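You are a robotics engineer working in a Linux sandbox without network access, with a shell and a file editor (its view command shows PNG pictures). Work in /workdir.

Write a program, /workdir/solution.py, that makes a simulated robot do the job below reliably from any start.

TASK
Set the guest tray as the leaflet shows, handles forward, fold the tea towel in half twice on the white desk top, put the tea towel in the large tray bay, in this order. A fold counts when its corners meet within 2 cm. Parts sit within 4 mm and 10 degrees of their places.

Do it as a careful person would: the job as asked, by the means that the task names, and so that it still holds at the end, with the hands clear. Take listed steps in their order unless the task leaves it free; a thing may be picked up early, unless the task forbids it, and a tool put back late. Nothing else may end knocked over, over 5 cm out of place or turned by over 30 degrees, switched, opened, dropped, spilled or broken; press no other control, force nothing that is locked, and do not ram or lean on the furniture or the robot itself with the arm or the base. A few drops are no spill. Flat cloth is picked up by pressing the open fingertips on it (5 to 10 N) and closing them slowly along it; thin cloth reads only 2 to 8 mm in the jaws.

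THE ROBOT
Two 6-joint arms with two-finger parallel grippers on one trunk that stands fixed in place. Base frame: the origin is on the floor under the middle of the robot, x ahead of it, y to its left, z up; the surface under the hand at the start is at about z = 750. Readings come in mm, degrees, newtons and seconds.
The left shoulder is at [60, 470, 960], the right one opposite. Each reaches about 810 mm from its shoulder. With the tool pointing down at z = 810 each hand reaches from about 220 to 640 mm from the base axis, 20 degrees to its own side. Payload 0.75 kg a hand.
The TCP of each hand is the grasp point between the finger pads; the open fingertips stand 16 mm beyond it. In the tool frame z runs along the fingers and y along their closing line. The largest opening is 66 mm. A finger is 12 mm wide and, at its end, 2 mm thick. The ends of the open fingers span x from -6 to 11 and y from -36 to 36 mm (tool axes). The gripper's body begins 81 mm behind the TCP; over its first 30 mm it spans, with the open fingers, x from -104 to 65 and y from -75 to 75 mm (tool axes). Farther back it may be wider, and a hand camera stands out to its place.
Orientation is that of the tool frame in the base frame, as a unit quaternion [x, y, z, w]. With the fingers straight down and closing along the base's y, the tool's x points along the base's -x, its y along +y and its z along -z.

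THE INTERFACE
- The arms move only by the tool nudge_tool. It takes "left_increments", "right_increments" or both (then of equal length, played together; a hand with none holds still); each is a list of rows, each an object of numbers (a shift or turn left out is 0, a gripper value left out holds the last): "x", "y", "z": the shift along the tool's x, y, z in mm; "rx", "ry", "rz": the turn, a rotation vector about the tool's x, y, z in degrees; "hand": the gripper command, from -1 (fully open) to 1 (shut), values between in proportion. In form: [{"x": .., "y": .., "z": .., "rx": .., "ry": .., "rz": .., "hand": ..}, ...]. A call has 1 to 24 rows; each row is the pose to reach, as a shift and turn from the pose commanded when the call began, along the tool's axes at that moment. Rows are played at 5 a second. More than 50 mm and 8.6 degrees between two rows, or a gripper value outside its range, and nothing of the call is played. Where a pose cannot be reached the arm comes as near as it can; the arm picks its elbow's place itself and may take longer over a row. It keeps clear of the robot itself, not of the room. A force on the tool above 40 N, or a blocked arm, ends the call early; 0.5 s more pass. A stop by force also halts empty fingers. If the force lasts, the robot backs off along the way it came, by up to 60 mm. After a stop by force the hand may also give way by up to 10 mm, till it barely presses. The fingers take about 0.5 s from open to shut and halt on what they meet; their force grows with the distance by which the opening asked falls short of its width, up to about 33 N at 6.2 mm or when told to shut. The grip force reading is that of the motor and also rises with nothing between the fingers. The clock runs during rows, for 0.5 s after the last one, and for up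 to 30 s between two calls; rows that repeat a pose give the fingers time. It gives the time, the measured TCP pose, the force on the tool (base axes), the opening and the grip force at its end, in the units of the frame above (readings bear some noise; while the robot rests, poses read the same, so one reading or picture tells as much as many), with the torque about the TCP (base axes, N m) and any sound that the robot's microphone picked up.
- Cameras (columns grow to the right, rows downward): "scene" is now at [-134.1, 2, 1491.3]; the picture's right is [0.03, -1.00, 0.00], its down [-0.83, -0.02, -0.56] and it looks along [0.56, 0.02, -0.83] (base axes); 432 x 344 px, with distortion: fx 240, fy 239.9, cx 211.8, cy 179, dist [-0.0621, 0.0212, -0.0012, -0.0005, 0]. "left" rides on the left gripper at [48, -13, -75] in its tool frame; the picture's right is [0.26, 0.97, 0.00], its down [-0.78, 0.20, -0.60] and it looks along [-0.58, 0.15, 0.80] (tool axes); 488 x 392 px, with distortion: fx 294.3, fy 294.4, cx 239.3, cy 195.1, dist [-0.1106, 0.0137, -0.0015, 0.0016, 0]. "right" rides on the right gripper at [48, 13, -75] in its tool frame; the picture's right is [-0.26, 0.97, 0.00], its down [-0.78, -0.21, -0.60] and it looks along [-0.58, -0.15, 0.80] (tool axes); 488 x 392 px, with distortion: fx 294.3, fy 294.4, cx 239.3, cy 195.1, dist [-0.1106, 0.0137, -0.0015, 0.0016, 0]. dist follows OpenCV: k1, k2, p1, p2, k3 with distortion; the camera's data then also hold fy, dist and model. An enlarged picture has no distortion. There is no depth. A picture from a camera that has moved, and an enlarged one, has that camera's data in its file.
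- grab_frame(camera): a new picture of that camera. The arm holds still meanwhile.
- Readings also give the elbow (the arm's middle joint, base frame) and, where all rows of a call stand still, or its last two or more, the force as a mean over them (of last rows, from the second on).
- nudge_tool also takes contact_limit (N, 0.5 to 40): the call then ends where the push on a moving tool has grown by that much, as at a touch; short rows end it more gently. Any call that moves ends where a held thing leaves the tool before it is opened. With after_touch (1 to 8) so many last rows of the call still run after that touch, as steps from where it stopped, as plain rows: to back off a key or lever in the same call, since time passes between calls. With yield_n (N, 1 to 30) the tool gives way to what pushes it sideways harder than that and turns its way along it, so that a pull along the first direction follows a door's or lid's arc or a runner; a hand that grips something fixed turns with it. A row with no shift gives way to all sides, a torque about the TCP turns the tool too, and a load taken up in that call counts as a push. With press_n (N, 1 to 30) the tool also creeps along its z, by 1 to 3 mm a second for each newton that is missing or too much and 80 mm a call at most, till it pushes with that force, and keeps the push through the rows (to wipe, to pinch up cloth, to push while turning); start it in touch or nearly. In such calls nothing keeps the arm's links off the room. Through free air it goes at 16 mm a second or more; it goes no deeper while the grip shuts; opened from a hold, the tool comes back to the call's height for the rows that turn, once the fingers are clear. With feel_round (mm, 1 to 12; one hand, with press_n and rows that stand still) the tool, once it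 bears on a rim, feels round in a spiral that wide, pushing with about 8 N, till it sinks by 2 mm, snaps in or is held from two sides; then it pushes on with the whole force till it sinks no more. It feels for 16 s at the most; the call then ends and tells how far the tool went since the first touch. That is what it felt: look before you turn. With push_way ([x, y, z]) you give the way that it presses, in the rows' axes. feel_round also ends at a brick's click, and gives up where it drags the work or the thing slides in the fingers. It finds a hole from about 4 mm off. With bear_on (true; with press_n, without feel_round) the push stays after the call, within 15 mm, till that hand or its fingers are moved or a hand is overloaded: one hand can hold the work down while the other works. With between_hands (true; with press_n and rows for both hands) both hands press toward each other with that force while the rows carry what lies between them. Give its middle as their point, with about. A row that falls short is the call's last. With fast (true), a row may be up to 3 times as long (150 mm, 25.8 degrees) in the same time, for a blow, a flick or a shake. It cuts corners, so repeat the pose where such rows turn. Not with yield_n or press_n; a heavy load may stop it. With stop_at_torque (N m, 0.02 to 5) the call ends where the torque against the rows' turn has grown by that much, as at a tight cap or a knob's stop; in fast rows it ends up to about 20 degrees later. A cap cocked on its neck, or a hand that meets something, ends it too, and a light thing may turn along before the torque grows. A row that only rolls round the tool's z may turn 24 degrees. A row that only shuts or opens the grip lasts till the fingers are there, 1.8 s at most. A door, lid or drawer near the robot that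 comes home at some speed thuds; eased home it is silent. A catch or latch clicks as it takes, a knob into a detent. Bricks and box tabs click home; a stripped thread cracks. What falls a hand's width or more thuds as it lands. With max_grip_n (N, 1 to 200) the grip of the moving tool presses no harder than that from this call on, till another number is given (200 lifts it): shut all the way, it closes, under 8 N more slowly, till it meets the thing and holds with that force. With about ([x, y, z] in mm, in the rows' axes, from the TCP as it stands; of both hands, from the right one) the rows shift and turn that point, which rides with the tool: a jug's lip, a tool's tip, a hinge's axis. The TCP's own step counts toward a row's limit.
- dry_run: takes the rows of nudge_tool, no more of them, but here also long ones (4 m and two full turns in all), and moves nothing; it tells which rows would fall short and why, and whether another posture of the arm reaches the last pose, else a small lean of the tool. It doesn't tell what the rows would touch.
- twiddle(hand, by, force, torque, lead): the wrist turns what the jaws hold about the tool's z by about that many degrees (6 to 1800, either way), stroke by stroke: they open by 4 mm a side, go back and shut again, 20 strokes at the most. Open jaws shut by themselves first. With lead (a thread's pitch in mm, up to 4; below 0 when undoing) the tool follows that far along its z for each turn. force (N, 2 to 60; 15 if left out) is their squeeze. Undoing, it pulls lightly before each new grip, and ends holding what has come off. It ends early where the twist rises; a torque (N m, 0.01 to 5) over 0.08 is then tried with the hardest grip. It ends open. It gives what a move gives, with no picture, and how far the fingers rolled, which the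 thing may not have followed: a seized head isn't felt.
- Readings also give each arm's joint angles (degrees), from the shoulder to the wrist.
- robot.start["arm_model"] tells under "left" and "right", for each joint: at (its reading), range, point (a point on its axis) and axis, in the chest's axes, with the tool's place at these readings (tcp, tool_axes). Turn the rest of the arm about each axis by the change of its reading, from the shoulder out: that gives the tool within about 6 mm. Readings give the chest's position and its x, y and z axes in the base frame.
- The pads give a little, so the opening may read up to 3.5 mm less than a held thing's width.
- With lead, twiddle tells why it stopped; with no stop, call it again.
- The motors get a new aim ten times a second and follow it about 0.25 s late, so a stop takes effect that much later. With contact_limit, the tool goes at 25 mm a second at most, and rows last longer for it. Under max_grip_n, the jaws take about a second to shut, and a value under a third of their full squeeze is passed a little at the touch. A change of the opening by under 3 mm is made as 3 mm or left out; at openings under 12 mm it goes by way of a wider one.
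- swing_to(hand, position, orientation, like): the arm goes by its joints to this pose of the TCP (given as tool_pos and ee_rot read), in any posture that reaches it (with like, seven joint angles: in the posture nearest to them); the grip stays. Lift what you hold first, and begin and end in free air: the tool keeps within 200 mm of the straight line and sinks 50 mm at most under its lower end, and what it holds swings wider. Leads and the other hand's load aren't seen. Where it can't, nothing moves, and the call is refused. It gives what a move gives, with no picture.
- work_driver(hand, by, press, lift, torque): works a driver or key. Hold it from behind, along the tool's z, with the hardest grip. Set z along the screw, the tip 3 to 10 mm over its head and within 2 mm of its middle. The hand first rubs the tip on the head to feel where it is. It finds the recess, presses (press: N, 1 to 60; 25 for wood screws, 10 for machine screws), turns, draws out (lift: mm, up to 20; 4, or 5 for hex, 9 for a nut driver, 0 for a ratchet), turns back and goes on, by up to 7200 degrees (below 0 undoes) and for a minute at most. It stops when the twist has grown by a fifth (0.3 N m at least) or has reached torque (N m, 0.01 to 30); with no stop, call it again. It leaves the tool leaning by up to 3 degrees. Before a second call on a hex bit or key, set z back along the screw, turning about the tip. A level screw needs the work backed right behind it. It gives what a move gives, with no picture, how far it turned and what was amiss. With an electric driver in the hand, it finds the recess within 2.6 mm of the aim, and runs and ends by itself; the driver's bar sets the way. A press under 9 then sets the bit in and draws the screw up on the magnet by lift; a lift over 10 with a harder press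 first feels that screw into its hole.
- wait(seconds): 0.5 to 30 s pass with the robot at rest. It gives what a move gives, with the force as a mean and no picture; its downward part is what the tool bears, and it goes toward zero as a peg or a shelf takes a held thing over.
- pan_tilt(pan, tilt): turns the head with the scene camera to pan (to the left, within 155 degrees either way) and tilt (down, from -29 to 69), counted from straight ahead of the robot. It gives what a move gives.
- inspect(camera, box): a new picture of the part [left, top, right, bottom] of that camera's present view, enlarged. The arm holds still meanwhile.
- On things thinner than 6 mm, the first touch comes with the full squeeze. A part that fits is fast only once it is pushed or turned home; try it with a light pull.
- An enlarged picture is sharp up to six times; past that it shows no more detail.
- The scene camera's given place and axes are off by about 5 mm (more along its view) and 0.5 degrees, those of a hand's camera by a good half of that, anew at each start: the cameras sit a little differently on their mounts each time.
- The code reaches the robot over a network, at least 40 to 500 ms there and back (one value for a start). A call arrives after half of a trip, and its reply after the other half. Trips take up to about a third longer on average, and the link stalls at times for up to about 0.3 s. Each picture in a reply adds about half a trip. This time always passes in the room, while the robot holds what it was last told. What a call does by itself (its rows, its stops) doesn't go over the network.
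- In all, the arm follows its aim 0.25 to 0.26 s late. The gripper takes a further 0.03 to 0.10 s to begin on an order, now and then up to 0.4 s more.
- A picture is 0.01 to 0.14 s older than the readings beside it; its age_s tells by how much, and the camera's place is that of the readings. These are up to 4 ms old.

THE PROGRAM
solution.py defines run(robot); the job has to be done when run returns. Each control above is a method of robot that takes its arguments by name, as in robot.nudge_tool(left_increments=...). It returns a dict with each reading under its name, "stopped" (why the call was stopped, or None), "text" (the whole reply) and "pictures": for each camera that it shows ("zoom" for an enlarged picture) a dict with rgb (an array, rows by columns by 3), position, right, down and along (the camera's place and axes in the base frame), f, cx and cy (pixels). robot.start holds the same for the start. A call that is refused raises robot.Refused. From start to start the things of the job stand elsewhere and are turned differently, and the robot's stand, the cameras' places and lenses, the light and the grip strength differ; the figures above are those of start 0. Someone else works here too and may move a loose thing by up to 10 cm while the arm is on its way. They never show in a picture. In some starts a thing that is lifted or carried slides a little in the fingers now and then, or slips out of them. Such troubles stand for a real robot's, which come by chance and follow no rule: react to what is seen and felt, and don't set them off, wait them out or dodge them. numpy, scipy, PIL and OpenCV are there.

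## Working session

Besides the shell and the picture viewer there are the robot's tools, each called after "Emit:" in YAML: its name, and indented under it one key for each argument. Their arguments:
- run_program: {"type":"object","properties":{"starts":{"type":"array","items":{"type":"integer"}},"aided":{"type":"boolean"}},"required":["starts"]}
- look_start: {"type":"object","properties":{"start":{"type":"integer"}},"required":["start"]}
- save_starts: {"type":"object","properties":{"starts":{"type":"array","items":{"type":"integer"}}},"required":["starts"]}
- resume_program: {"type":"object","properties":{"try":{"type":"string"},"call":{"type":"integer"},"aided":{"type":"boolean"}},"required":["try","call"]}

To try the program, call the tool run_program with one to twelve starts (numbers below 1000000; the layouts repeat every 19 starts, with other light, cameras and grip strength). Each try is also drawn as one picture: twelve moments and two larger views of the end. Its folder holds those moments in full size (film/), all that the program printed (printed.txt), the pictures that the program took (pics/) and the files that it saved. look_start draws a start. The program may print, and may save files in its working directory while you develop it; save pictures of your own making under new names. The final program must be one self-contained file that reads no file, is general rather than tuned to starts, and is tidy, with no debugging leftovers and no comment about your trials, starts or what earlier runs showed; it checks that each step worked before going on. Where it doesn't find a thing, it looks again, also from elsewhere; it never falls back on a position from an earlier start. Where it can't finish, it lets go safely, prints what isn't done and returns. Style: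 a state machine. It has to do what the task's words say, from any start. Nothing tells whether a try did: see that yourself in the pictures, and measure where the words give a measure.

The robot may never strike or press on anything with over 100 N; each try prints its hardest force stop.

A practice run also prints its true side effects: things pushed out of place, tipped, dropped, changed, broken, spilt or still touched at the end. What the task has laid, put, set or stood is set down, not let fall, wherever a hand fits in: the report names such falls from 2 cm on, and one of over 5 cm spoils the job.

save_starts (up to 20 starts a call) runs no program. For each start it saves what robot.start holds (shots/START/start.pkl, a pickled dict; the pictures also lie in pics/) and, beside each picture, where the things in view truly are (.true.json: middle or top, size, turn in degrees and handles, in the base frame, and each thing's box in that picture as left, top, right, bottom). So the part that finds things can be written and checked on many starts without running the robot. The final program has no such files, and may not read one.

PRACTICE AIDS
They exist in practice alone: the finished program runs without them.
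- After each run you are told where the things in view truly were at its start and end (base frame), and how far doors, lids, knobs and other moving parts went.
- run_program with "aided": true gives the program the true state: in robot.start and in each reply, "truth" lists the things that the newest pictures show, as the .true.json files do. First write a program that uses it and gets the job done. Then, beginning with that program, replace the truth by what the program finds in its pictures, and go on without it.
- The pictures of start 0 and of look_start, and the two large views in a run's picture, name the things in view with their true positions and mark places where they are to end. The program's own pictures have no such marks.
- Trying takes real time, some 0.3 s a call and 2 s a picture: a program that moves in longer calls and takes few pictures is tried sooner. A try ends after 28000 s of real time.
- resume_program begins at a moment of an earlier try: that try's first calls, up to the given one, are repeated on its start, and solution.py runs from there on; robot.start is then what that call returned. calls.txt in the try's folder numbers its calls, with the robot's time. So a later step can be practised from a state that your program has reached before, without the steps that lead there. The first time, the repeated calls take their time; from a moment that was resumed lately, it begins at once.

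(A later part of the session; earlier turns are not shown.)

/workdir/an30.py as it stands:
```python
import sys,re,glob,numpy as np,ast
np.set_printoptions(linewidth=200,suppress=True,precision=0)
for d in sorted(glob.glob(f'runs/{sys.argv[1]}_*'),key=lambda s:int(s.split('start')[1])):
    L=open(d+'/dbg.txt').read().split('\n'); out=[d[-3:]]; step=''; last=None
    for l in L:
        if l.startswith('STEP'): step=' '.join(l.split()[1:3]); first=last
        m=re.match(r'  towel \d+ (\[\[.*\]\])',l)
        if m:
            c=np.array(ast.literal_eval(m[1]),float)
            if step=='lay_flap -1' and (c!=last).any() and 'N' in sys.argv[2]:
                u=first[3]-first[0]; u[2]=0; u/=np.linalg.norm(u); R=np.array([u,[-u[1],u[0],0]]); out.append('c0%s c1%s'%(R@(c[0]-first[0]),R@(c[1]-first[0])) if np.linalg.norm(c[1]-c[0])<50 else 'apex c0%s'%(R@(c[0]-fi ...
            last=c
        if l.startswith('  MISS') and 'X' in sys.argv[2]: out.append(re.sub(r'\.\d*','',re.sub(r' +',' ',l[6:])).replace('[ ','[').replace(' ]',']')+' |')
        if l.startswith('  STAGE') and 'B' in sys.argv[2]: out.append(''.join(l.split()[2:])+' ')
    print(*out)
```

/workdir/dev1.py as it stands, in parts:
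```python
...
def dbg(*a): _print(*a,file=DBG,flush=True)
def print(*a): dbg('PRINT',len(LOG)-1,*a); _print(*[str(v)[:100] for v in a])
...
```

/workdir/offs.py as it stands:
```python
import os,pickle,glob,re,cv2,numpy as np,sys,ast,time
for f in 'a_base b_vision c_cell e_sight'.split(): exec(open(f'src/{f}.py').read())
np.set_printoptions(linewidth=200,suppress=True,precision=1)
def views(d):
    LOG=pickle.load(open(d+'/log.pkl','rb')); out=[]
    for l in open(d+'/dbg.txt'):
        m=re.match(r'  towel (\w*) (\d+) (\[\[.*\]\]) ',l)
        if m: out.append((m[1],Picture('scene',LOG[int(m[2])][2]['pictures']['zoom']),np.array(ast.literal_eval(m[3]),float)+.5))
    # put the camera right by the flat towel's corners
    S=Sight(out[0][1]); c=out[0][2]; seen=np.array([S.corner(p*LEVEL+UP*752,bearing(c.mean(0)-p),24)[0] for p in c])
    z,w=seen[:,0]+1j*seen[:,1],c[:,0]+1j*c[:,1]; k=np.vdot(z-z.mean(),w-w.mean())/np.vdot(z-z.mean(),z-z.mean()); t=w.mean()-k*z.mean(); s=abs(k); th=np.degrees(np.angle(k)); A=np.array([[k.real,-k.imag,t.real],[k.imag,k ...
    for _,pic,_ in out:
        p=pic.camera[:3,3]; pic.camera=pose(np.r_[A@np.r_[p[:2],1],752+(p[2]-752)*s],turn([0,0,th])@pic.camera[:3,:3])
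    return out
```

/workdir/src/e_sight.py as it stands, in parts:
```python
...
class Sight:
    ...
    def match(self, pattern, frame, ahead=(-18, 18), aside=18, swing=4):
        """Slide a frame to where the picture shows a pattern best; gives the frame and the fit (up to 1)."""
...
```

Emit:
run_program:
  starts: [498,499,500,503,506,508,509,511,512,495,501,507]
  aided: true

```text
start 498: the program ran to its end; ended at 338 s after 121 calls; force stops 0; side effects: none; picture: runs/039_start498/film.png
truly, at the start (base frame, mm): guest tray middle [408.0, 18.0, 760.0], turned -93.0 degrees; red cup holder middle [521.0, -428.0, 770.0], turned -84.0 degrees; small white cup middle [294.0, -300.0, 786.0], turned -90.0 degrees; yellow cup holder middle [350.0, -421.0, 770.0], turned 107.0 degrees; small white cup middle [386.0, -288.0, 786.0], turned -80.0 degrees; green cup holder middle [540.0, -195.0, 776.0], turned 180.0 degrees; small white cup middle [696.0, -331.0, 780.0], turned -74.0 degrees; blue cup holder middle [376.0, -195.0, 776.0], turned 180.0 degrees; small white cup middle [485.0, -294.0, 786.0], turned -11.0 degrees; tea towel middle [503.0, 400.0, 751.0], its own corners [[328.0, 583.0, 752.0], [271.0, 293.0, 751.0], [681.0, 216.0, 754.0], [733.0, 509.0, 752.0]], 99% lying open; white desk top top [507.0, 34.0, 750.0], turned -90.0 degrees; large tray bay top [354.0, 21.0, 755.0], turned -93.0 degrees; cup board middle [414.0, -250.0, 753.0], turned -90.0 degrees; tray leaflet middle [703.0, -58.0, 883.0], turned -89.0 degrees
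truly, at the end (base frame, mm): guest tray middle [408.0, 18.0, 760.0], turned -93.0 degrees; red cup holder middle [521.0, -428.0, 770.0], turned -84.0 degrees; small white cup middle [294.0, -300.0, 786.0], turned -90.0 degrees; yellow cup holder middle [350.0, -421.0, 770.0], turned 107.0 degrees; small white cup middle [386.0, -288.0, 786.0], turned -80.0 degrees; green cup holder middle [540.0, -195.0, 776.0], turned 180.0 degrees; small white cup middle [696.0, -331.0, 780.0], turned -74.0 degrees; blue cup holder middle [376.0, -195.0, 776.0], turned 180.0 degrees; small white cup middle [485.0, -294.0, 786.0], turned -11.0 degrees; tea towel middle [351.0, 20.0, 761.0], its own corners [[284.0, 121.0, 771.0], [292.0, 116.0, 760.0], [283.0, 121.0, 758.0], [282.0, 120.0, 756.0]], 25% lying open; white desk top top [507.0, 34.0, 750.0], turned -90.0 degrees; large tray bay top [354.0, 21.0, 755.0], turned -93.0 degrees; cup board middle [414.0, -250.0, 753.0], turned -90.0 degrees
Not done: setting the tray
gap 11
real 1168 cpu 10

start 499: the program ran to its end; ended at 285 s after 119 calls; force stops 0; side effects: none; picture: runs/039_start499/film.png
truly, at the start (base frame, mm): guest tray middle [409.0, 30.0, 760.0], turned -94.0 degrees; red cup holder middle [458.0, -195.0, 776.0], turned 180.0 degrees; small white cup middle [396.0, -416.0, 780.0], turned 88.0 degrees; yellow cup holder middle [294.0, -195.0, 776.0], turned 180.0 degrees; small white cup middle [377.0, -239.0, 786.0], turned -73.0 degrees; green cup holder middle [540.0, -195.0, 776.0], turned 180.0 degrees; small white cup middle [539.0, -286.0, 786.0], turned -11.0 degrees; blue cup holder middle [487.0, -430.0, 770.0], turned -19.0 degrees; small white cup middle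 [675.0, -388.0, 780.0], turned 112.0 degrees; tea towel middle [488.0, 351.0, 751.0], its own corners [[265.0, 469.0, 752.0], [300.0, 178.0, 756.0], [714.0, 232.0, 754.0], [672.0, 526.0, 752.0]], 99% lying open; white desk top top [507.0, 34.0, 750.0], turned -90.0 degrees; large tray bay top [355.0, 34.0, 755.0], turned -94.0 degrees; cup board middle [414.0, -250.0, 753.0], turned -90.0 degrees; tray leaflet middle [699.0, -60.0, 883.0], turned -90.0 degrees
truly, at the end (base frame, mm): guest tray middle [416.0, 36.0, 760.0], turned -97.0 degrees; red cup holder middle [458.0, -195.0, 776.0], turned 180.0 degrees; small white cup middle [396.0, -416.0, 780.0], turned 88.0 degrees; yellow cup holder middle [294.0, -195.0, 776.0], turned 180.0 degrees; small white cup middle [377.0, -239.0, 786.0], turned -73.0 degrees; green cup holder middle [540.0, -195.0, 776.0], turned 180.0 degrees; small white cup middle [539.0, -286.0, 786.0], turned -11.0 degrees; blue cup holder middle [487.0, -430.0, 770.0], turned -19.0 degrees; small white cup middle [675.0, -388.0, 780.0], turned 112.0 degrees; tea towel middle [362.0, 42.0, 760.0], its own corners [[296.0, 145.0, 770.0], [300.0, 146.0, 760.0], [301.0, 146.0, 757.0], [304.0, 146.0, 756.0]], 25% lying open; white desk top top [507.0, 34.0, 750.0], turned -90.0 degrees; large tray bay top [362.0, 42.0, 755.0], turned -97.0 degrees; cup board middle [414.0, -250.0, 753.0], turned -90.0 degrees
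Not done: setting the tray
gap 8
real 1124 cpu 10

start 500: the program ran to its end; ended at 412 s after 149 calls; force stops 0; side effects: none; picture: runs/039_start500/film.png
truly, at the start (base frame, mm): guest tray middle [364.0, -30.0, 760.0], turned -90.0 degrees; red cup holder middle [281.0, -451.0, 770.0], turned 72.0 degrees; small white cup middle [244.0, -350.0, 786.0], turned -90.0 degrees; yellow cup holder middle [244.0, -245.0, 776.0], turned 180.0 degrees; small white cup middle [384.0, -339.0, 786.0], turned 169.0 degrees; green cup holder middle [439.0, -239.0, 776.0], turned 54.0 degrees; small white cup middle [450.0, -468.0, 780.0], turned 2.0 degrees; blue cup holder middle [326.0, -245.0, 776.0], turned 180.0 degrees; small white cup middle [666.0, -360.0, 780.0], turned -66.0 degrees; tea towel middle [487.0, 371.0, 751.0], its own corners [[303.0, 545.0, 752.0], [260.0, 253.0, 751.0], [673.0, 196.0, 754.0], [712.0, 491.0, 752.0]], 99% lying open; white desk top top [457.0, -16.0, 750.0], turned -90.0 degrees; large tray bay top [309.0, -30.0, 755.0], turned -90.0 degrees; cup board middle [364.0, -300.0, 753.0], turned -90.0 degrees; tray leaflet middle [648.0, -92.0, 883.0], turned -88.0 degrees
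truly, at the end (base frame, mm): guest tray middle [364.0, -30.0, 760.0], turned -90.0 degrees; red cup holder middle [281.0, -451.0, 770.0], turned 72.0 degrees; small white cup middle [244.0, -350.0, 786.0], turned -90.0 degrees; yellow cup holder middle [244.0, -245.0, 776.0], turned 180.0 degrees; small white cup middle [384.0, -339.0, 786.0], turned 169.0 degrees; green cup holder middle [439.0, -239.0, 776.0], turned 54.0 degrees; small white cup middle [450.0, -468.0, 780.0], turned 2.0 degrees; blue cup holder middle [326.0, -245.0, 776.0], turned 180.0 degrees; small white cup middle [666.0, -360.0, 780.0], turned -66.0 degrees; tea towel middle [312.0, -39.0, 762.0], its own corners [[254.0, 22.0, 805.0], [260.0, 24.0, 768.0], [247.0, 62.0, 768.0], [248.0, 66.0, 756.0]], 23% lying open; white desk top top [457.0, -16.0, 750.0], turned -90.0 degrees; large tray bay top [309.0, -30.0, 755.0], turned -90.0 degrees; cup board middle [364.0, -300.0, 753.0], turned -90.0 degrees
Not done: setting the tray
gap 44
real 1425 cpu 12

start 503: the program ran to its end; ended at 306 s after 124 calls; force stops 0; side effects: none; picture: runs/039_start503/film.png
truly, at the start (base frame, mm): guest tray middle [370.0, -31.0, 760.0], turned -87.0 degrees; red cup holder middle [408.0, -245.0, 776.0], turned 180.0 degrees; small white cup middle [266.0, -355.0, 786.0], turned -90.0 degrees; yellow cup holder middle [244.0, -245.0, 776.0], turned 180.0 degrees; small white cup middle [468.0, -463.0, 780.0], turned 154.0 degrees; green cup holder middle [490.0, -245.0, 776.0], turned 180.0 degrees; small white cup middle [351.0, -343.0, 786.0], turned 120.0 degrees; blue cup holder middle [326.0, -245.0, 776.0], turned 180.0 degrees; small white cup middle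 [490.0, -350.0, 786.0], turned -90.0 degrees; tea towel middle [444.0, 373.0, 751.0], its own corners [[221.0, 493.0, 752.0], [256.0, 200.0, 751.0], [670.0, 253.0, 754.0], [629.0, 548.0, 752.0]], 99% lying open; white desk top top [457.0, -16.0, 750.0], turned -90.0 degrees; large tray bay top [316.0, -33.0, 755.0], turned -87.0 degrees; cup board middle [364.0, -300.0, 753.0], turned -90.0 degrees; tray leaflet middle [659.0, -105.0, 883.0], turned -90.0 degrees
truly, at the end (base frame, mm): guest tray middle [370.0, -31.0, 760.0], turned -87.0 degrees; red cup holder middle [408.0, -245.0, 776.0], turned 180.0 degrees; small white cup middle [266.0, -355.0, 786.0], turned -90.0 degrees; yellow cup holder middle [244.0, -245.0, 776.0], turned 180.0 degrees; small white cup middle [468.0, -463.0, 780.0], turned 154.0 degrees; green cup holder middle [490.0, -245.0, 776.0], turned 180.0 degrees; small white cup middle [351.0, -343.0, 786.0], turned 120.0 degrees; blue cup holder middle [326.0, -245.0, 776.0], turned 180.0 degrees; small white cup middle [490.0, -350.0, 786.0], turned -90.0 degrees; tea towel middle [316.0, -41.0, 760.0], its own corners [[237.0, 51.0, 771.0], [242.0, 51.0, 758.0], [239.0, 49.0, 762.0], [241.0, 51.0, 756.0]], 25% lying open; white desk top top [457.0, -16.0, 750.0], turned -90.0 degrees; large tray bay top [316.0, -33.0, 755.0], turned -87.0 degrees; cup board middle [364.0, -300.0, 753.0], turned -90.0 degrees
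Not done: setting the tray
gap 5
real 1078 cpu 10

start 506: the program ran to its end; ended at 328 s after 136 calls; force stops 0; side effects: none; picture: runs/039_start506/film.png
truly, at the start (base frame, mm): guest tray middle [403.0, 24.0, 760.0], turned -91.0 degrees; red cup holder middle [435.0, -192.0, 776.0], turned -179.0 degrees; small white cup middle [292.0, -403.0, 780.0], turned 45.0 degrees; yellow cup holder middle [271.0, -194.0, 776.0], turned -179.0 degrees; small white cup middle [394.0, -293.0, 786.0], turned -80.0 degrees; green cup holder middle [517.0, -191.0, 776.0], turned -179.0 degrees; small white cup middle [459.0, -427.0, 780.0], turned -161.0 degrees; blue cup holder middle [353.0, -193.0, 776.0], turned -179.0 degrees; small white cup middle [497.0, -279.0, 786.0], turned 87.0 degrees; tea towel middle [527.0, 429.0, 751.0], its own corners [[290.0, 517.0, 752.0], [364.0, 232.0, 751.0], [767.0, 341.0, 754.0], [686.0, 628.0, 752.0]], 99% lying open; white desk top top [507.0, 34.0, 750.0], turned -90.0 degrees; large tray bay top [349.0, 24.0, 755.0], turned -91.0 degrees; cup board middle [392.0, -247.0, 753.0], turned -89.0 degrees
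truly, at the end (base frame, mm): guest tray middle [403.0, 24.0, 760.0], turned -91.0 degrees; red cup holder middle [435.0, -192.0, 776.0], turned -179.0 degrees; small white cup middle [292.0, -403.0, 780.0], turned 45.0 degrees; yellow cup holder middle [271.0, -194.0, 776.0], turned -179.0 degrees; small white cup middle [394.0, -293.0, 786.0], turned -80.0 degrees; green cup holder middle [517.0, -191.0, 776.0], turned -179.0 degrees; small white cup middle [459.0, -427.0, 780.0], turned -161.0 degrees; blue cup holder middle [353.0, -193.0, 776.0], turned -179.0 degrees; small white cup middle [497.0, -279.0, 786.0], turned 87.0 degrees; tea towel middle [348.0, 13.0, 762.0], its own corners [[275.0, 93.0, 774.0], [279.0, 112.0, 756.0], [266.0, 106.0, 756.0], [277.0, 108.0, 756.0]], 23% lying open; white desk top top [507.0, 34.0, 750.0], turned -90.0 degrees; large tray bay top [349.0, 24.0, 755.0], turned -91.0 degrees; cup board middle [392.0, -247.0, 753.0], turned -89.0 degrees
Not done: setting the tray
gap 19
real 1196 cpu 11

start 508: the program ran to its end; ended at 310 s after 113 calls; force stops 0; side effects: none; picture: runs/039_start508/film.png
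truly, at the start (base frame, mm): guest tray middle [405.0, 44.0, 760.0], turned -86.0 degrees; red cup holder middle [446.0, -180.0, 776.0], turned -177.0 degrees; small white cup middle [288.0, -294.0, 786.0], turned -87.0 degrees; yellow cup holder middle [343.0, -186.0, 776.0], turned -99.0 degrees; small white cup middle [455.0, -279.0, 786.0], turned 162.0 degrees; green cup holder middle [528.0, -176.0, 776.0], turned -177.0 degrees; small white cup middle [708.0, -313.0, 780.0], turned -93.0 degrees; blue cup holder middle [361.0, -444.0, 770.0], turned 46.0 degrees; small white cup middle [544.0, -401.0, 780.0], turned -147.0 degrees; tea towel middle [484.0, 404.0, 751.0], its own corners [[312.0, 589.0, 752.0], [251.0, 301.0, 751.0], [659.0, 218.0, 754.0], [716.0, 510.0, 752.0]], 99% lying open; white desk top top [507.0, 34.0, 750.0], turned -90.0 degrees; large tray bay top [350.0, 40.0, 755.0], turned -86.0 degrees; cup board middle [405.0, -237.0, 753.0], turned -87.0 degrees; tray leaflet middle [704.0, -42.0, 883.0], turned -91.0 degrees
truly, at the end (base frame, mm): guest tray middle [405.0, 44.0, 760.0], turned -86.0 degrees; red cup holder middle [446.0, -180.0, 776.0], turned -177.0 degrees; small white cup middle [288.0, -294.0, 786.0], turned -87.0 degrees; yellow cup holder middle [343.0, -186.0, 776.0], turned -99.0 degrees; small white cup middle [455.0, -279.0, 786.0], turned 162.0 degrees; green cup holder middle [528.0, -176.0, 776.0], turned -177.0 degrees; small white cup middle [708.0, -313.0, 780.0], turned -93.0 degrees; blue cup holder middle [361.0, -444.0, 770.0], turned 46.0 degrees; small white cup middle [544.0, -401.0, 780.0], turned -147.0 degrees; tea towel middle [353.0, 34.0, 761.0], its own corners [[268.0, 120.0, 770.0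], [276.0, 121.0, 758.0], [271.0, 118.0, 761.0], [275.0, 128.0, 756.0]], 24% lying open; white desk top top [507.0, 34.0, 750.0], turned -90.0 degrees; large tray bay top [350.0, 40.0, 755.0], turned -86.0 degrees; cup board middle [405.0, -237.0, 753.0], turned -87.0 degrees
Not done: setting the tray
gap 11
real 1117 cpu 9

start 509: the program ran to its end; ended at 309 s after 116 calls; force stops 0; side effects: none; picture: runs/039_start509/film.png
truly, at the start (base frame, mm): guest tray middle [403.0, 18.0, 760.0], turned -89.0 degrees; red cup holder middle [458.0, -195.0, 776.0], turned 180.0 degrees; small white cup middle [485.0, -422.0, 780.0], turned -79.0 degrees; yellow cup holder middle [294.0, -195.0, 776.0], turned 180.0 degrees; small white cup middle [355.0, -329.0, 786.0], turned 89.0 degrees; green cup holder middle [540.0, -195.0, 776.0], turned 180.0 degrees; small white cup middle [458.0, -300.0, 786.0], turned -90.0 degrees; blue cup holder middle [376.0, -195.0, 776.0], turned 180.0 degrees; small white cup middle [540.0, -300.0, 786.0], turned -90.0 degrees; tea towel middle [546.0, 355.0, 751.0], its own corners [[322.0, 473.0, 752.0], [360.0, 180.0, 751.0], [773.0, 237.0, 754.0], [729.0, 531.0, 752.0]], 99% lying open; white desk top top [507.0, 34.0, 750.0], turned -90.0 degrees; large tray bay top [348.0, 17.0, 755.0], turned -89.0 degrees; cup board middle [414.0, -250.0, 753.0], turned -90.0 degrees; tray leaflet middle [703.0, -64.0, 883.0], turned -90.0 degrees
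truly, at the end (base frame, mm): guest tray middle [403.0, 18.0, 760.0], turned -89.0 degrees; red cup holder middle [458.0, -195.0, 776.0], turned 180.0 degrees; small white cup middle [485.0, -422.0, 780.0], turned -79.0 degrees; yellow cup holder middle [294.0, -195.0, 776.0], turned 180.0 degrees; small white cup middle [355.0, -329.0, 786.0], turned 89.0 degrees; green cup holder middle [540.0, -195.0, 776.0], turned 180.0 degrees; small white cup middle [458.0, -300.0, 786.0], turned -90.0 degrees; blue cup holder middle [376.0, -195.0, 776.0], turned 180.0 degrees; small white cup middle [540.0, -300.0, 786.0], turned -90.0 degrees; tea towel middle [347.0, 16.0, 760.0], its own corners [[271.0, 109.0, 766.0], [276.0, 105.0, 758.0], [277.0, 115.0, 757.0], [274.0, 112.0, 756.0]], 25% lying open; white desk top top [507.0, 34.0, 750.0], turned -90.0 degrees; large tray bay top [348.0, 17.0, 755.0], turned -89.0 degrees; cup board middle [414.0, -250.0, 753.0], turned -90.0 degrees
Not done: setting the tray
gap 10
real 1187 cpu 10

start 511: the program ran to its end; ended at 287 s after 114 calls; force stops 0; side effects: none; picture: runs/039_start511/film.png
truly, at the start (base frame, mm): guest tray middle [405.0, 37.0, 760.0], turned -94.0 degrees; red cup holder middle [441.0, -184.0, 776.0], turned -178.0 degrees; small white cup middle [385.0, -290.0, 786.0], turned -7.0 degrees; yellow cup holder middle [277.0, -191.0, 776.0], turned -178.0 degrees; small white cup middle [396.0, -393.0, 780.0], turned -8.0 degrees; green cup holder middle [523.0, -180.0, 776.0], turned -178.0 degrees; small white cup middle [481.0, -280.0, 786.0], turned -4.0 degrees; blue cup holder middle [359.0, -187.0, 776.0], turned -178.0 degrees; small white cup middle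 [672.0, -338.0, 780.0], turned -37.0 degrees; tea towel middle [497.0, 448.0, 751.0], its own corners [[296.0, 602.0, 752.0], [284.0, 307.0, 751.0], [701.0, 294.0, 754.0], [708.0, 591.0, 752.0]], 99% lying open; white desk top top [507.0, 35.0, 750.0], turned -90.0 degrees; large tray bay top [350.0, 41.0, 755.0], turned -94.0 degrees; cup board middle [399.0, -240.0, 753.0], turned -88.0 degrees; tray leaflet middle [696.0, -52.0, 883.0], turned -89.0 degrees
truly, at the end (base frame, mm): guest tray middle [405.0, 37.0, 760.0], turned -94.0 degrees; red cup holder middle [441.0, -184.0, 776.0], turned -178.0 degrees; small white cup middle [385.0, -290.0, 786.0], turned -7.0 degrees; yellow cup holder middle [277.0, -191.0, 776.0], turned -178.0 degrees; small white cup middle [396.0, -393.0, 780.0], turned -8.0 degrees; green cup holder middle [523.0, -180.0, 776.0], turned -178.0 degrees; small white cup middle [481.0, -280.0, 786.0], turned -4.0 degrees; blue cup holder middle [359.0, -187.0, 776.0], turned -178.0 degrees; small white cup middle [672.0, -338.0, 780.0], turned -37.0 degrees; tea towel middle [348.0, 33.0, 760.0], its own corners [[279.0, 132.0, 771.0], [285.0, 131.0, 759.0], [282.0, 129.0, 763.0], [282.0, 131.0, 756.0]], 25% lying open; white desk top top [507.0, 35.0, 750.0], turned -90.0 degrees; large tray bay top [350.0, 41.0, 755.0], turned -94.0 degrees; cup board middle [399.0, -240.0, 753.0], turned -88.0 degrees
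Not done: setting the tray
gap 6
real 987 cpu 9

start 512: the program ran to its end; ended at 291 s after 119 calls; force stops 0; side effects: none; picture: runs/039_start512/film.png
truly, at the start (base frame, mm): guest tray middle [406.0, 33.0, 760.0], turned -89.0 degrees; red cup holder middle [474.0, -191.0, 776.0], turned -31.0 degrees; small white cup middle [341.0, -314.0, 786.0], turned 82.0 degrees; yellow cup holder middle [294.0, -195.0, 776.0], turned 180.0 degrees; small white cup middle [402.0, -420.0, 780.0], turned -105.0 degrees; green cup holder middle [505.0, -434.0, 770.0], turned 142.0 degrees; small white cup middle [458.0, -300.0, 786.0], turned -90.0 degrees; blue cup holder middle [376.0, -195.0, 776.0], turned 180.0 degrees; small white cup middle [540.0, -300.0, 786.0], turned -90.0 degrees; tea towel middle [474.0, 395.0, 751.0], its own corners [[294.0, 572.0, 752.0], [245.0, 281.0, 751.0], [657.0, 217.0, 754.0], [701.0, 511.0, 752.0]], 99% lying open; white desk top top [507.0, 34.0, 750.0], turned -90.0 degrees; large tray bay top [352.0, 32.0, 755.0], turned -89.0 degrees; cup board middle [414.0, -250.0, 753.0], turned -90.0 degrees; tray leaflet middle [691.0, -55.0, 883.0], turned -90.0 degrees
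truly, at the end (base frame, mm): guest tray middle [406.0, 33.0, 760.0], turned -89.0 degrees; red cup holder middle [474.0, -191.0, 776.0], turned -31.0 degrees; small white cup middle [341.0, -314.0, 786.0], turned 82.0 degrees; yellow cup holder middle [294.0, -195.0, 776.0], turned 180.0 degrees; small white cup middle [402.0, -420.0, 780.0], turned -105.0 degrees; green cup holder middle [505.0, -434.0, 770.0], turned 142.0 degrees; small white cup middle [458.0, -300.0, 786.0], turned -90.0 degrees; blue cup holder middle [376.0, -195.0, 776.0], turned 180.0 degrees; small white cup middle [540.0, -300.0, 786.0], turned -90.0 degrees; tea towel middle [351.0, 25.0, 761.0], its own corners [[280.0, 119.0, 772.0], [282.0, 113.0, 758.0], [284.0, 126.0, 757.0], [279.0, 124.0, 756.0]], 24% lying open; white desk top top [507.0, 34.0, 750.0], turned -90.0 degrees; large tray bay top [352.0, 32.0, 755.0], turned -89.0 degrees; cup board middle [414.0, -250.0, 753.0], turned -90.0 degrees
Not done: setting the tray
gap 13
real 1170 cpu 10

start 495: the program ran to its end; ended at 343 s after 139 calls; force stops 0; side effects: none; picture: runs/039_start495/film.png
truly, at the start (base frame, mm): guest tray middle [415.0, 36.0, 760.0], turned -87.0 degrees; red cup holder middle [460.0, -414.0, 770.0], turned 89.0 degrees; small white cup middle [322.0, -282.0, 786.0], turned -82.0 degrees; yellow cup holder middle [599.0, -400.0, 770.0], turned -87.0 degrees; small white cup middle [362.0, -413.0, 780.0], turned -138.0 degrees; green cup holder middle [540.0, -195.0, 776.0], turned 180.0 degrees; small white cup middle [484.0, -293.0, 786.0], turned 28.0 degrees; blue cup holder middle [376.0, -195.0, 776.0], turned 180.0 degrees; small white cup middle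 [460.0, -173.0, 786.0], turned 16.0 degrees; tea towel middle [515.0, 358.0, 751.0], its own corners [[315.0, 513.0, 752.0], [301.0, 219.0, 751.0], [718.0, 202.0, 754.0], [727.0, 500.0, 752.0]], 99% lying open; white desk top top [507.0, 34.0, 750.0], turned -90.0 degrees; large tray bay top [361.0, 33.0, 755.0], turned -87.0 degrees; cup board middle [414.0, -250.0, 753.0], turned -90.0 degrees; tray leaflet middle [702.0, -59.0, 883.0], turned -88.0 degrees
truly, at the end (base frame, mm): guest tray middle [415.0, 36.0, 760.0], turned -87.0 degrees; red cup holder middle [460.0, -414.0, 770.0], turned 89.0 degrees; small white cup middle [322.0, -282.0, 786.0], turned -82.0 degrees; yellow cup holder middle [599.0, -400.0, 770.0], turned -87.0 degrees; small white cup middle [362.0, -413.0, 780.0], turned -138.0 degrees; green cup holder middle [540.0, -195.0, 776.0], turned 180.0 degrees; small white cup middle [484.0, -293.0, 786.0], turned 28.0 degrees; blue cup holder middle [376.0, -195.0, 776.0], turned 180.0 degrees; small white cup middle [460.0, -173.0, 786.0], turned 16.0 degrees; tea towel middle [360.0, 30.0, 761.0], its own corners [[284.0, 117.0, 769.0], [281.0, 119.0, 756.0], [292.0, 134.0, 764.0], [290.0, 133.0, 757.0]], 24% lying open; white desk top top [507.0, 34.0, 750.0], turned -90.0 degrees; large tray bay top [361.0, 33.0, 755.0], turned -87.0 degrees; cup board middle [414.0, -250.0, 753.0], turned -90.0 degrees
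Not done: setting the tray
gap 19
real 1079 cpu 11

start 501: the program ran to its end; ended at 294 s after 119 calls; force stops 0; side effects: none; picture: runs/039_start501/film.png
truly, at the start (base frame, mm): guest tray middle [400.0, 49.0, 760.0], turned -93.0 degrees; red cup holder middle [450.0, -175.0, 776.0], turned 179.0 degrees; small white cup middle [455.0, -429.0, 780.0], turned 83.0 degrees; yellow cup holder middle [287.0, -172.0, 776.0], turned 179.0 degrees; small white cup middle [458.0, -267.0, 786.0], turned -6.0 degrees; green cup holder middle [643.0, -411.0, 770.0], turned 89.0 degrees; small white cup middle [542.0, -251.0, 786.0], turned 152.0 degrees; blue cup holder middle [365.0, -169.0, 776.0], turned 9.0 degrees; small white cup middle [546.0, -170.0, 786.0], turned -87.0 degrees; tea towel middle [496.0, 405.0, 751.0], its own corners [[340.0, 605.0, 752.0], [253.0, 323.0, 751.0], [653.0, 204.0, 754.0], [735.0, 490.0, 752.0]], 99% lying open; white desk top top [507.0, 34.0, 750.0], turned -90.0 degrees; large tray bay top [346.0, 52.0, 755.0], turned -93.0 degrees; cup board middle [405.0, -229.0, 753.0], turned -91.0 degrees; tray leaflet middle [705.0, -51.0, 883.0], turned -89.0 degrees
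truly, at the end (base frame, mm): guest tray middle [400.0, 49.0, 760.0], turned -93.0 degrees; red cup holder middle [450.0, -175.0, 776.0], turned 179.0 degrees; small white cup middle [455.0, -429.0, 780.0], turned 83.0 degrees; yellow cup holder middle [287.0, -172.0, 776.0], turned 179.0 degrees; small white cup middle [458.0, -267.0, 786.0], turned -6.0 degrees; green cup holder middle [643.0, -411.0, 770.0], turned 89.0 degrees; small white cup middle [542.0, -251.0, 786.0], turned 152.0 degrees; blue cup holder middle [365.0, -169.0, 776.0], turned 9.0 degrees; small white cup middle [546.0, -170.0, 786.0], turned -87.0 degrees; tea towel middle [342.0, 43.0, 760.0], its own corners [[270.0, 142.0, 766.0], [271.0, 137.0, 757.0], [273.0, 142.0, 757.0], [272.0, 140.0, 756.0]], 26% lying open; white desk top top [507.0, 34.0, 750.0], turned -90.0 degrees; large tray bay top [346.0, 52.0, 755.0], turned -93.0 degrees; cup board middle [405.0, -229.0, 753.0], turned -91.0 degrees
Not done: setting the tray
gap 5
real 1168 cpu 9

start 507: the program ran to its end; ended at 306 s after 128 calls; force stops 0; side effects: none; picture: runs/039_start507/film.png
truly, at the start (base frame, mm): guest tray middle [413.0, 27.0, 760.0], turned -92.0 degrees; red cup holder middle [458.0, -195.0, 776.0], turned -180.0 degrees; small white cup middle [294.0, -300.0, 786.0], turned -90.0 degrees; yellow cup holder middle [294.0, -195.0, 776.0], turned -180.0 degrees; small white cup middle [324.0, -408.0, 780.0], turned -148.0 degrees; green cup holder middle [540.0, -195.0, 776.0], turned -180.0 degrees; small white cup middle [458.0, -300.0, 786.0], turned -90.0 degrees; blue cup holder middle [376.0, -195.0, 776.0], turned -180.0 degrees; small white cup middle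 [636.0, -386.0, 780.0], turned -70.0 degrees; tea towel middle [498.0, 432.0, 751.0], its own corners [[302.0, 592.0, 752.0], [281.0, 298.0, 751.0], [697.0, 272.0, 754.0], [713.0, 568.0, 752.0]], 99% lying open; white desk top top [507.0, 35.0, 750.0], turned -90.0 degrees; large tray bay top [359.0, 30.0, 755.0], turned -92.0 degrees; cup board middle [414.0, -250.0, 753.0], turned -90.0 degrees
truly, at the end (base frame, mm): guest tray middle [413.0, 27.0, 760.0], turned -92.0 degrees; red cup holder middle [458.0, -195.0, 776.0], turned -180.0 degrees; small white cup middle [294.0, -300.0, 786.0], turned -90.0 degrees; yellow cup holder middle [294.0, -195.0, 776.0], turned -180.0 degrees; small white cup middle [324.0, -408.0, 780.0], turned -148.0 degrees; green cup holder middle [540.0, -195.0, 776.0], turned -180.0 degrees; small white cup middle [458.0, -300.0, 786.0], turned -90.0 degrees; blue cup holder middle [376.0, -195.0, 776.0], turned -180.0 degrees; small white cup middle [636.0, -386.0, 780.0], turned -70.0 degrees; tea towel middle [356.0, 25.0, 761.0], its own corners [[282.0, 118.0, 770.0], [277.0, 117.0, 756.0], [290.0, 129.0, 758.0], [289.0, 127.0, 757.0]], 25% lying open; white desk top top [507.0, 35.0, 750.0], turned -90.0 degrees; large tray bay top [359.0, 30.0, 755.0], turned -92.0 degrees; cup board middle [414.0, -250.0, 753.0], turned -90.0 degrees
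lay_far_flap: the fingers hold no cloth
Not done: setting the tray
gap 18
real 1095 cpu 10
```

```bash
cd /workdir && python3 cmp4.py 039 | sed 's/!setting_the_tray//' && python3 an30.py 039 X; python3 an39.py 039 | cut -c1-150; S=1.1 python3 sv2.py 039 F,X,C,B 500 506 495 507 498 499
```

```text
495/1 10.5 | M/2.2 -219,-179 N/2.0 (24,1) F/1.8 (22,2)(4,-3) X/4.6 (-6,3)(-15,2)(4,-4)=20/21 cuff (-6,3)(-15,2)(4,-4)=20/21 cuff (-5,4)(-15,2)(4,-4)=20/21 cuff (-5,4)(-15,2)(4,-4)=20/21 B/5.0 (-16,6)(-14,9)(1,-2)=18/20 
498/4 8 | M/2.0 -210,-185 N/2.2 (16,-7) F/1.6 (19,-4)(3,-1) X/5.2 (11,-5)(1,-11)(2,-2)=12/19 B/4.3 (1,-2)(-4,-10)(1,-1)=10/15 
499/5 10.5 | M/2.2 -209,-180 N/2.2 (6,-3) F/2.2 (10,-1)(3,1) X/3.6 (4,3)(0,3)(1,2)=5/14 B/4.0 (-1,8)(0,4)(0,3)=8/16 
500/6 8 | M/2.2 -210,-180 N/2.0 (17,-4) F/2.2 (21,1)(-2,-4) X/3.6 (-64,-23)(-45,-14)(-4,-3)=68/83 cuff (-64,-24)(-45,-15)(-4,-3)=68/83 cuff (-61,-8)(-43,-10)(-6,-2)=61/77 cuff (-56,-3)(-42,-9)(-5,-2)=55/73 B/6.7 (-44,-6)(-42,-12)(-4,1)=44/66 
501/7 8 | M/2.3 -212,-184 N/1.9 (15,-2) F/2.3 (16,-2)(4,-3) X/4.7 (8,-2)(-2,-2)(4,-2)=9/12 B/6.9 (2,2)(-3,1)(2,-1)=5/10 
503/9 10.5 | sl 409x300/1.00 M/2.0 -206,-178 N/2.0 (8,-7) F/2.0 (12,-6)(-5,-4) X/3.1 (2,-1)(3,-3)(-5,-2)=8/19 B/5.5 (0,4)(0,-1)(-2,2)=5/15 
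506/12 8 | M/2.2 -208,-182 N/1.6 (11,-1) F/1.6 (12,0)(4,2) X/3.1 (-5,-7)(4,-7)(-1,9)=17/22 cuff (-2,-9)(2,-7)(-3,9)=17/24 cuff (-2,-9)(2,-7)(-3,9)=17/24 cuff (-3,-8)(2,-7)(-3,9)=17/24 B/6.5 (-15,2)(4,-2)(-2,11)=19/26 
507/13 10.5 | M/2.0 -211,-181 N/2.0 (15,-5) F !_fingers_hold_no_cloth (15,-5)(-169,-186) F/1.8 (21,1)(5,-7) X/7.2 (-4,0)(-17,3)(3,-5)=21/21 B/5.8 (-9,7)(-10,12)(2,-1)=17/18 
508/14 10.5 | M/2.0 -208,-173 N/1.8 (6,-9) F/1.8 (10,-8)(-5,-3) X/4.2 (4,2)(5,-4)(-2,0)=8/16 B/4.4 (-8,7)(-7,-1)(-10,4)=10/17 
509/15 8 | M/1.9 -208,-185 N/1.9 (9,-5) F/1.9 (15,-1)(5,-5) X/3.5 (5,-3)(-4,-3)(3,-5)=9/10 B/4.2 (-3,3)(-7,-2)(3,-3)=10/12 
511/17 10.5 | M/2.0 -210,-181 N/2.0 (8,-8) F/2.0 (12,-5)(-4,-2) X/3.3 (2,0)(1,-3)(-3,-1)=5/16 B/5.9 (1,3)(0,-3)(-2,0)=6/15 
512/18 8 | M/1.9 -211,-178 N/1.8 (23,-1) F/1.9 (21,-1)(5,-7) X/5.2 (4,-3)(-6,-4)(5,-7)=11/18 B/4.3 (-5,-1)(-11,-3)(2,-5)=13/17 
495  [-9 6] drag 0 c3 [9 -7] |
498  [-11 11] drag 0 c3 [2 -2] |  [5 3] drag 0 c3 [3 -1] |
499  [-10 0] drag 0 c3 [1 -3] |  [-0 -0] drag 0 c3 [1 -4] |
500  [11 -10] drag 0 c3 [3 -9] |  [-3 3] drag 0 c3 [2 -6] |
501  [0 0] drag 0 c3 [1 -3] |
503  [-5 3] drag 0 c3 [-0 -9] |
506  [-5 -0] drag 0 c3 [6 -6] |
507  [-4 7] drag 0 c3 [1 -3] |
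508  [-1 -1] drag 0 c3 [6 -6] |
509  [-1 0] drag 0 c3 [6 -9] |
511  [-7 0] drag 0 c3 [6 -9] |
512  [-10 6] drag 0 c3 [4 -11] |  [-1 1] drag 0 c3 [6 -9] |
039 495 1 c2-c3 [ 4. -3.] drag [2. 0.] c2-old c3 [ 6. -3.] pinch-c2 [7. 8.] flap [-172. -179.] [ 18.  16.  -8. -18.]
039 498 4 c2-c3 [ 3. -1.] drag [ 6. -2.] c2-old c3 [ 9. -3.] pinch-c2 [4. 9.] flap [-165. -189.] [ 16.   3.  -7. -17.]
039 499 5 c2-c3 [3. 1.] drag [ 3. -0.] c2-old c3 [6. 1.] pinch-c2 [ 8. 10.] flap [-153. -181.] [ 22.   2.  -6. -18.]
039 500 6 c2-c3 [-2. -3.] drag [10. -2.] c2-old c3 [ 7. -6.] pinch-c2 [6. 8.] flap [-169. -185.] [ 22.  12.  -5. -19.]
039 501 7 c2-c3 [ 4. -3.] drag [6. 1.] c2-old c3 [10. -2.] pinch-c2 [ 6. 13.] flap [-158. -186.] [ 23.   6.  -5. -15.]
039 503 9 c2-c3 [-5. -4.] drag [7. 1.] c2-old c3 [ 2. -3.] pinch-c2 [ 8. 11.] flap [-155. -180.] [ 20.  14.  -8. -14.]
039 506 12 c2-c3 [4. 2.] drag [8. 5.] c2-old c3 [12.  7.] pinch-c2 [ 8. 13.] flap [-167. -183.] [ 16.   3.  -5. -12.]
039 507 13 c2-c3 [ 5. -7.] drag [9. 4.] c2-old c3 [14. -3.] pinch-c2 [ 6. 15.] flap [-169. -186.] [ 18.   1.  -3. -12.]
039 508 14 c2-c3 [-5. -3.] drag [5. 0.] c2-old c3 [-0. -3.] pinch-c2 [6. 8.] flap [-161. -177.] [ 18.  14. -10. -19.]
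039 509 15 c2-c3 [ 4. -5.] drag [3. 2.] c2-old c3 [ 8. -4.] pinch-c2 [ 9. 13.] flap [-159. -189.] [ 19.   4.  -5. -15.]
039 511 17 c2-c3 [-4. -2.] drag [5. 0.] c2-old c3 [ 1. -2.] pinch-c2 [10. 13.] flap [-161. -183.] [ 20.  13.  -5. -14.]
039 512 18 c2-c3 [ 5. -7.] drag [0. 3.] c2-old c3 [ 6. -4.] pinch-c2 [10. 14.] flap [-159. -182.] [ 19.   4. -10. -16.]
[   1.4   -3.1    5.3    1.     6.7   -2.     7.3   11.3 -162.2 -183.5   19.2    7.7   -6.5  -15.7]
[4.  2.7 2.7 2.1 4.  3.2 1.7 2.4 5.7 3.5 2.2 5.4 1.9 2.5]
[[ 1.   -0.08 -0.33  0.42  0.78  0.21 -0.05  0.36 -0.19 -0.47 -0.19 -0.72  0.23  0.29]
 [-0.08  1.    0.17 -0.15  0.03  0.75 -0.11 -0.31  0.05  0.11 -0.08 -0.03  0.08 -0.09]]
```

View /workdir/v/a.png

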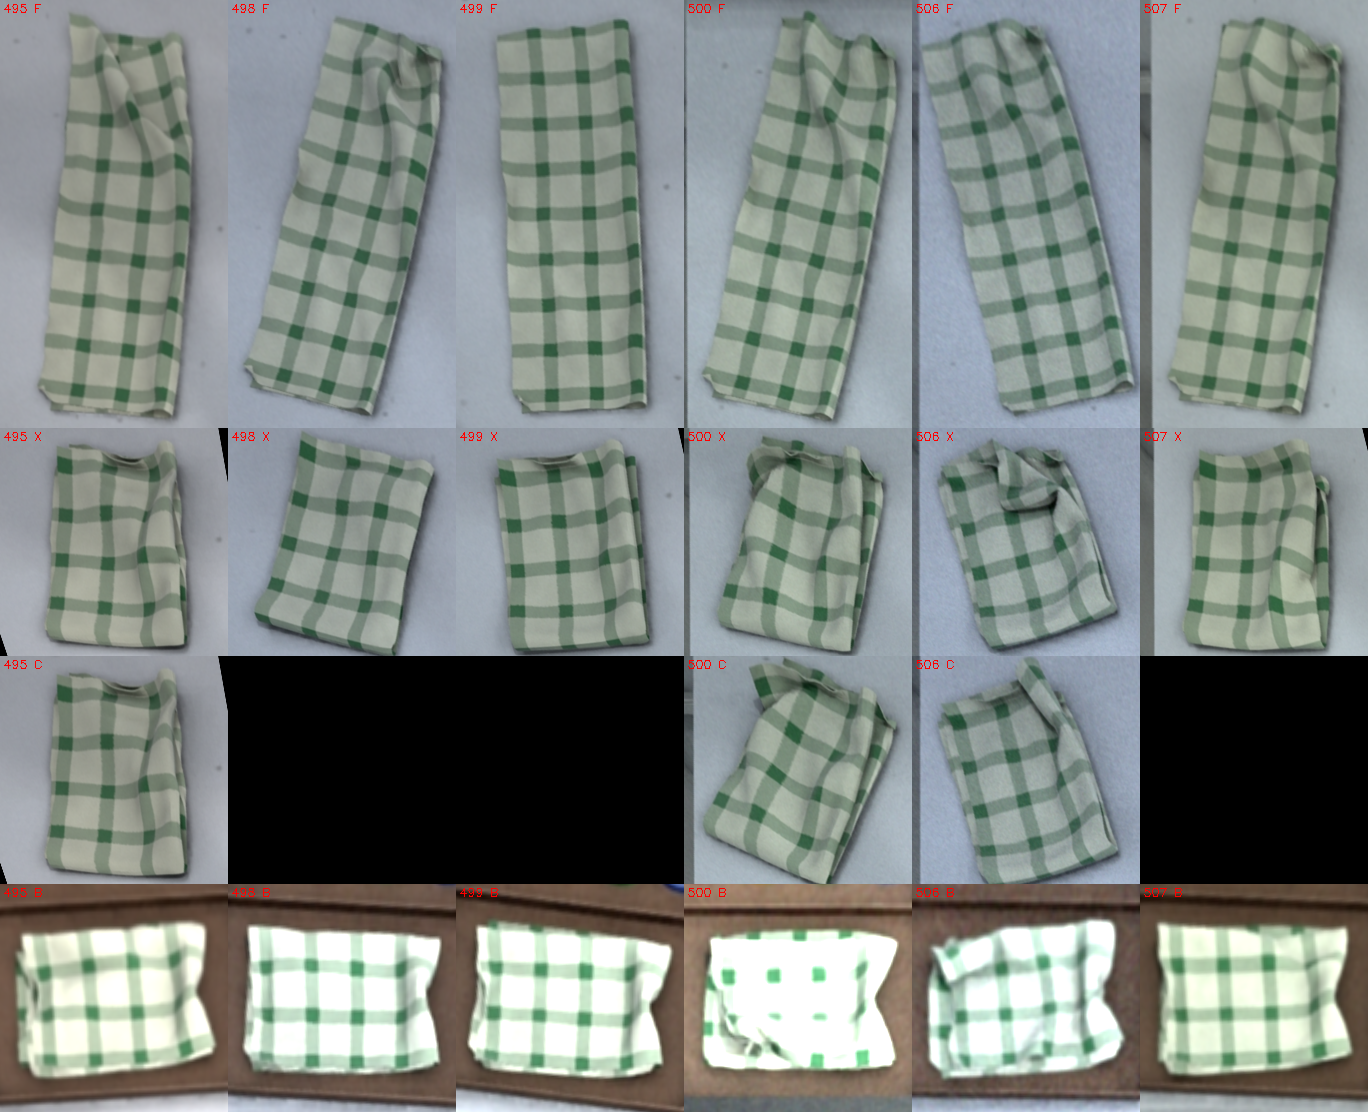

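```bash
cd /workdir && S=1.15 python3 sv6.py 039 500 506 498 507; grep -A14 "STEP fold_across" runs/039_start500/dbg.txt | cut -c1-130; python3 - <<'EOF'
import sys,re,glob,numpy as np,ast
for run in ('036','037','038','039'):
  out=[]
  for d in sorted(glob.glob(f'/workdir/runs/{run}_*')):
    S={};step=''
    for l in open(d+'/dbg.txt'):
        if l.startswith('STEP'): step=' '.join(l.split()[1:3]); step=step if 'flap' in step else step.split()[0]
        m=re.match(r'SURVEY \d+ (\[\[.*\]\]) ',l)
        if m: S[step]=np.array(ast.literal_eval(m[1]),float)
    if 'lay_flap -1' not in S: continue
    o=[]
    for k in ('carry_middle','lay_flap -1'):
        c=S[k]; u=c[3]-c[0]; u[2]=0; u/=np.linalg.norm(u); o.append(round((c[2]-c[3])@u)); 
        if k[0]=='c': o.insert(0,round((c[1]-c[0])@u))
    out.append('%s:%d,%d>%d'%(d[-3:],*o))
  print(*out)
EOF
```

```text
STEP fold_across 0
    pressed 78 [-4.3  0.5 -3.8] roll 1.8
    hold 79 [320.7 479.4 750.1] 3.6
    closed 3.6
    hold 80 [322.9 480.3 824.9] 3.4
    hold 81 [344.7 475.1 965.2] 3.4
  towel 82 [[308, 517, 963], [323, 535, 954], [603, 493, 763], [608, 495, 751]] 0.32 986.0
    match [-119.7    2.7] -0.2 fit 0.93
    hold 84 [569.9 434.1 765.4] 3.4
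  towel 85 [[538, 486, 785], [561, 490, 761], [603, 493, 764], [609, 495, 751]] 0.24 801.0
    match [-11.8 -10.6] 9.5 fit 0.80
  MISS [ 11.8 -10.6] drag 0 c3 [ 3.3 -9.5]
    hold 87 [343.  474.5 960.5] 3.4
  towel 88 [[334, 533, 945], [366, 539, 951], [601, 494, 763], [606, 496, 751]] 0.31 981.0
    match [-122.3   -3.7] 0.2 fit 0.85
437:145,-151>-148 438:140,-159>-156 439:138,-154>-150 440:140,-160>-157 441:138,-158>-155 443:137,-167>-165 444:138,-169>-164 446:143,-154>-151 448:139,-169>-164 449:140,-153>-150 451:138,-160>-157 455:143,-160>-156
456:143,-153>-149 457:137,-153>-152 458:139,-162>-159 459:136,-158>-156 460:138,-159>-158 461:134,-157>-156 462:138,-159>-156 463:137,-161>-158 464:146,-177>-174 465:139,-166>-163 466:139,-167>-164 467:138,-167>-164
468:135,-172>-169 469:142,-162>-160 470:136,-156>-154 471:135,-166>-163 472:140,-160>-157 473:137,-160>-158 474:140,-165>-160 476:141,-168>-163 480:140,-157>-156
495:133,-174>-172 498:141,-169>-165 499:137,-154>-153 500:138,-173>-169 501:137,-160>-158 503:141,-158>-155 506:137,-167>-167 507:137,-161>-158 508:146,-165>-161 509:137,-163>-159 511:140,-164>-161 512:137,-161>-159
```

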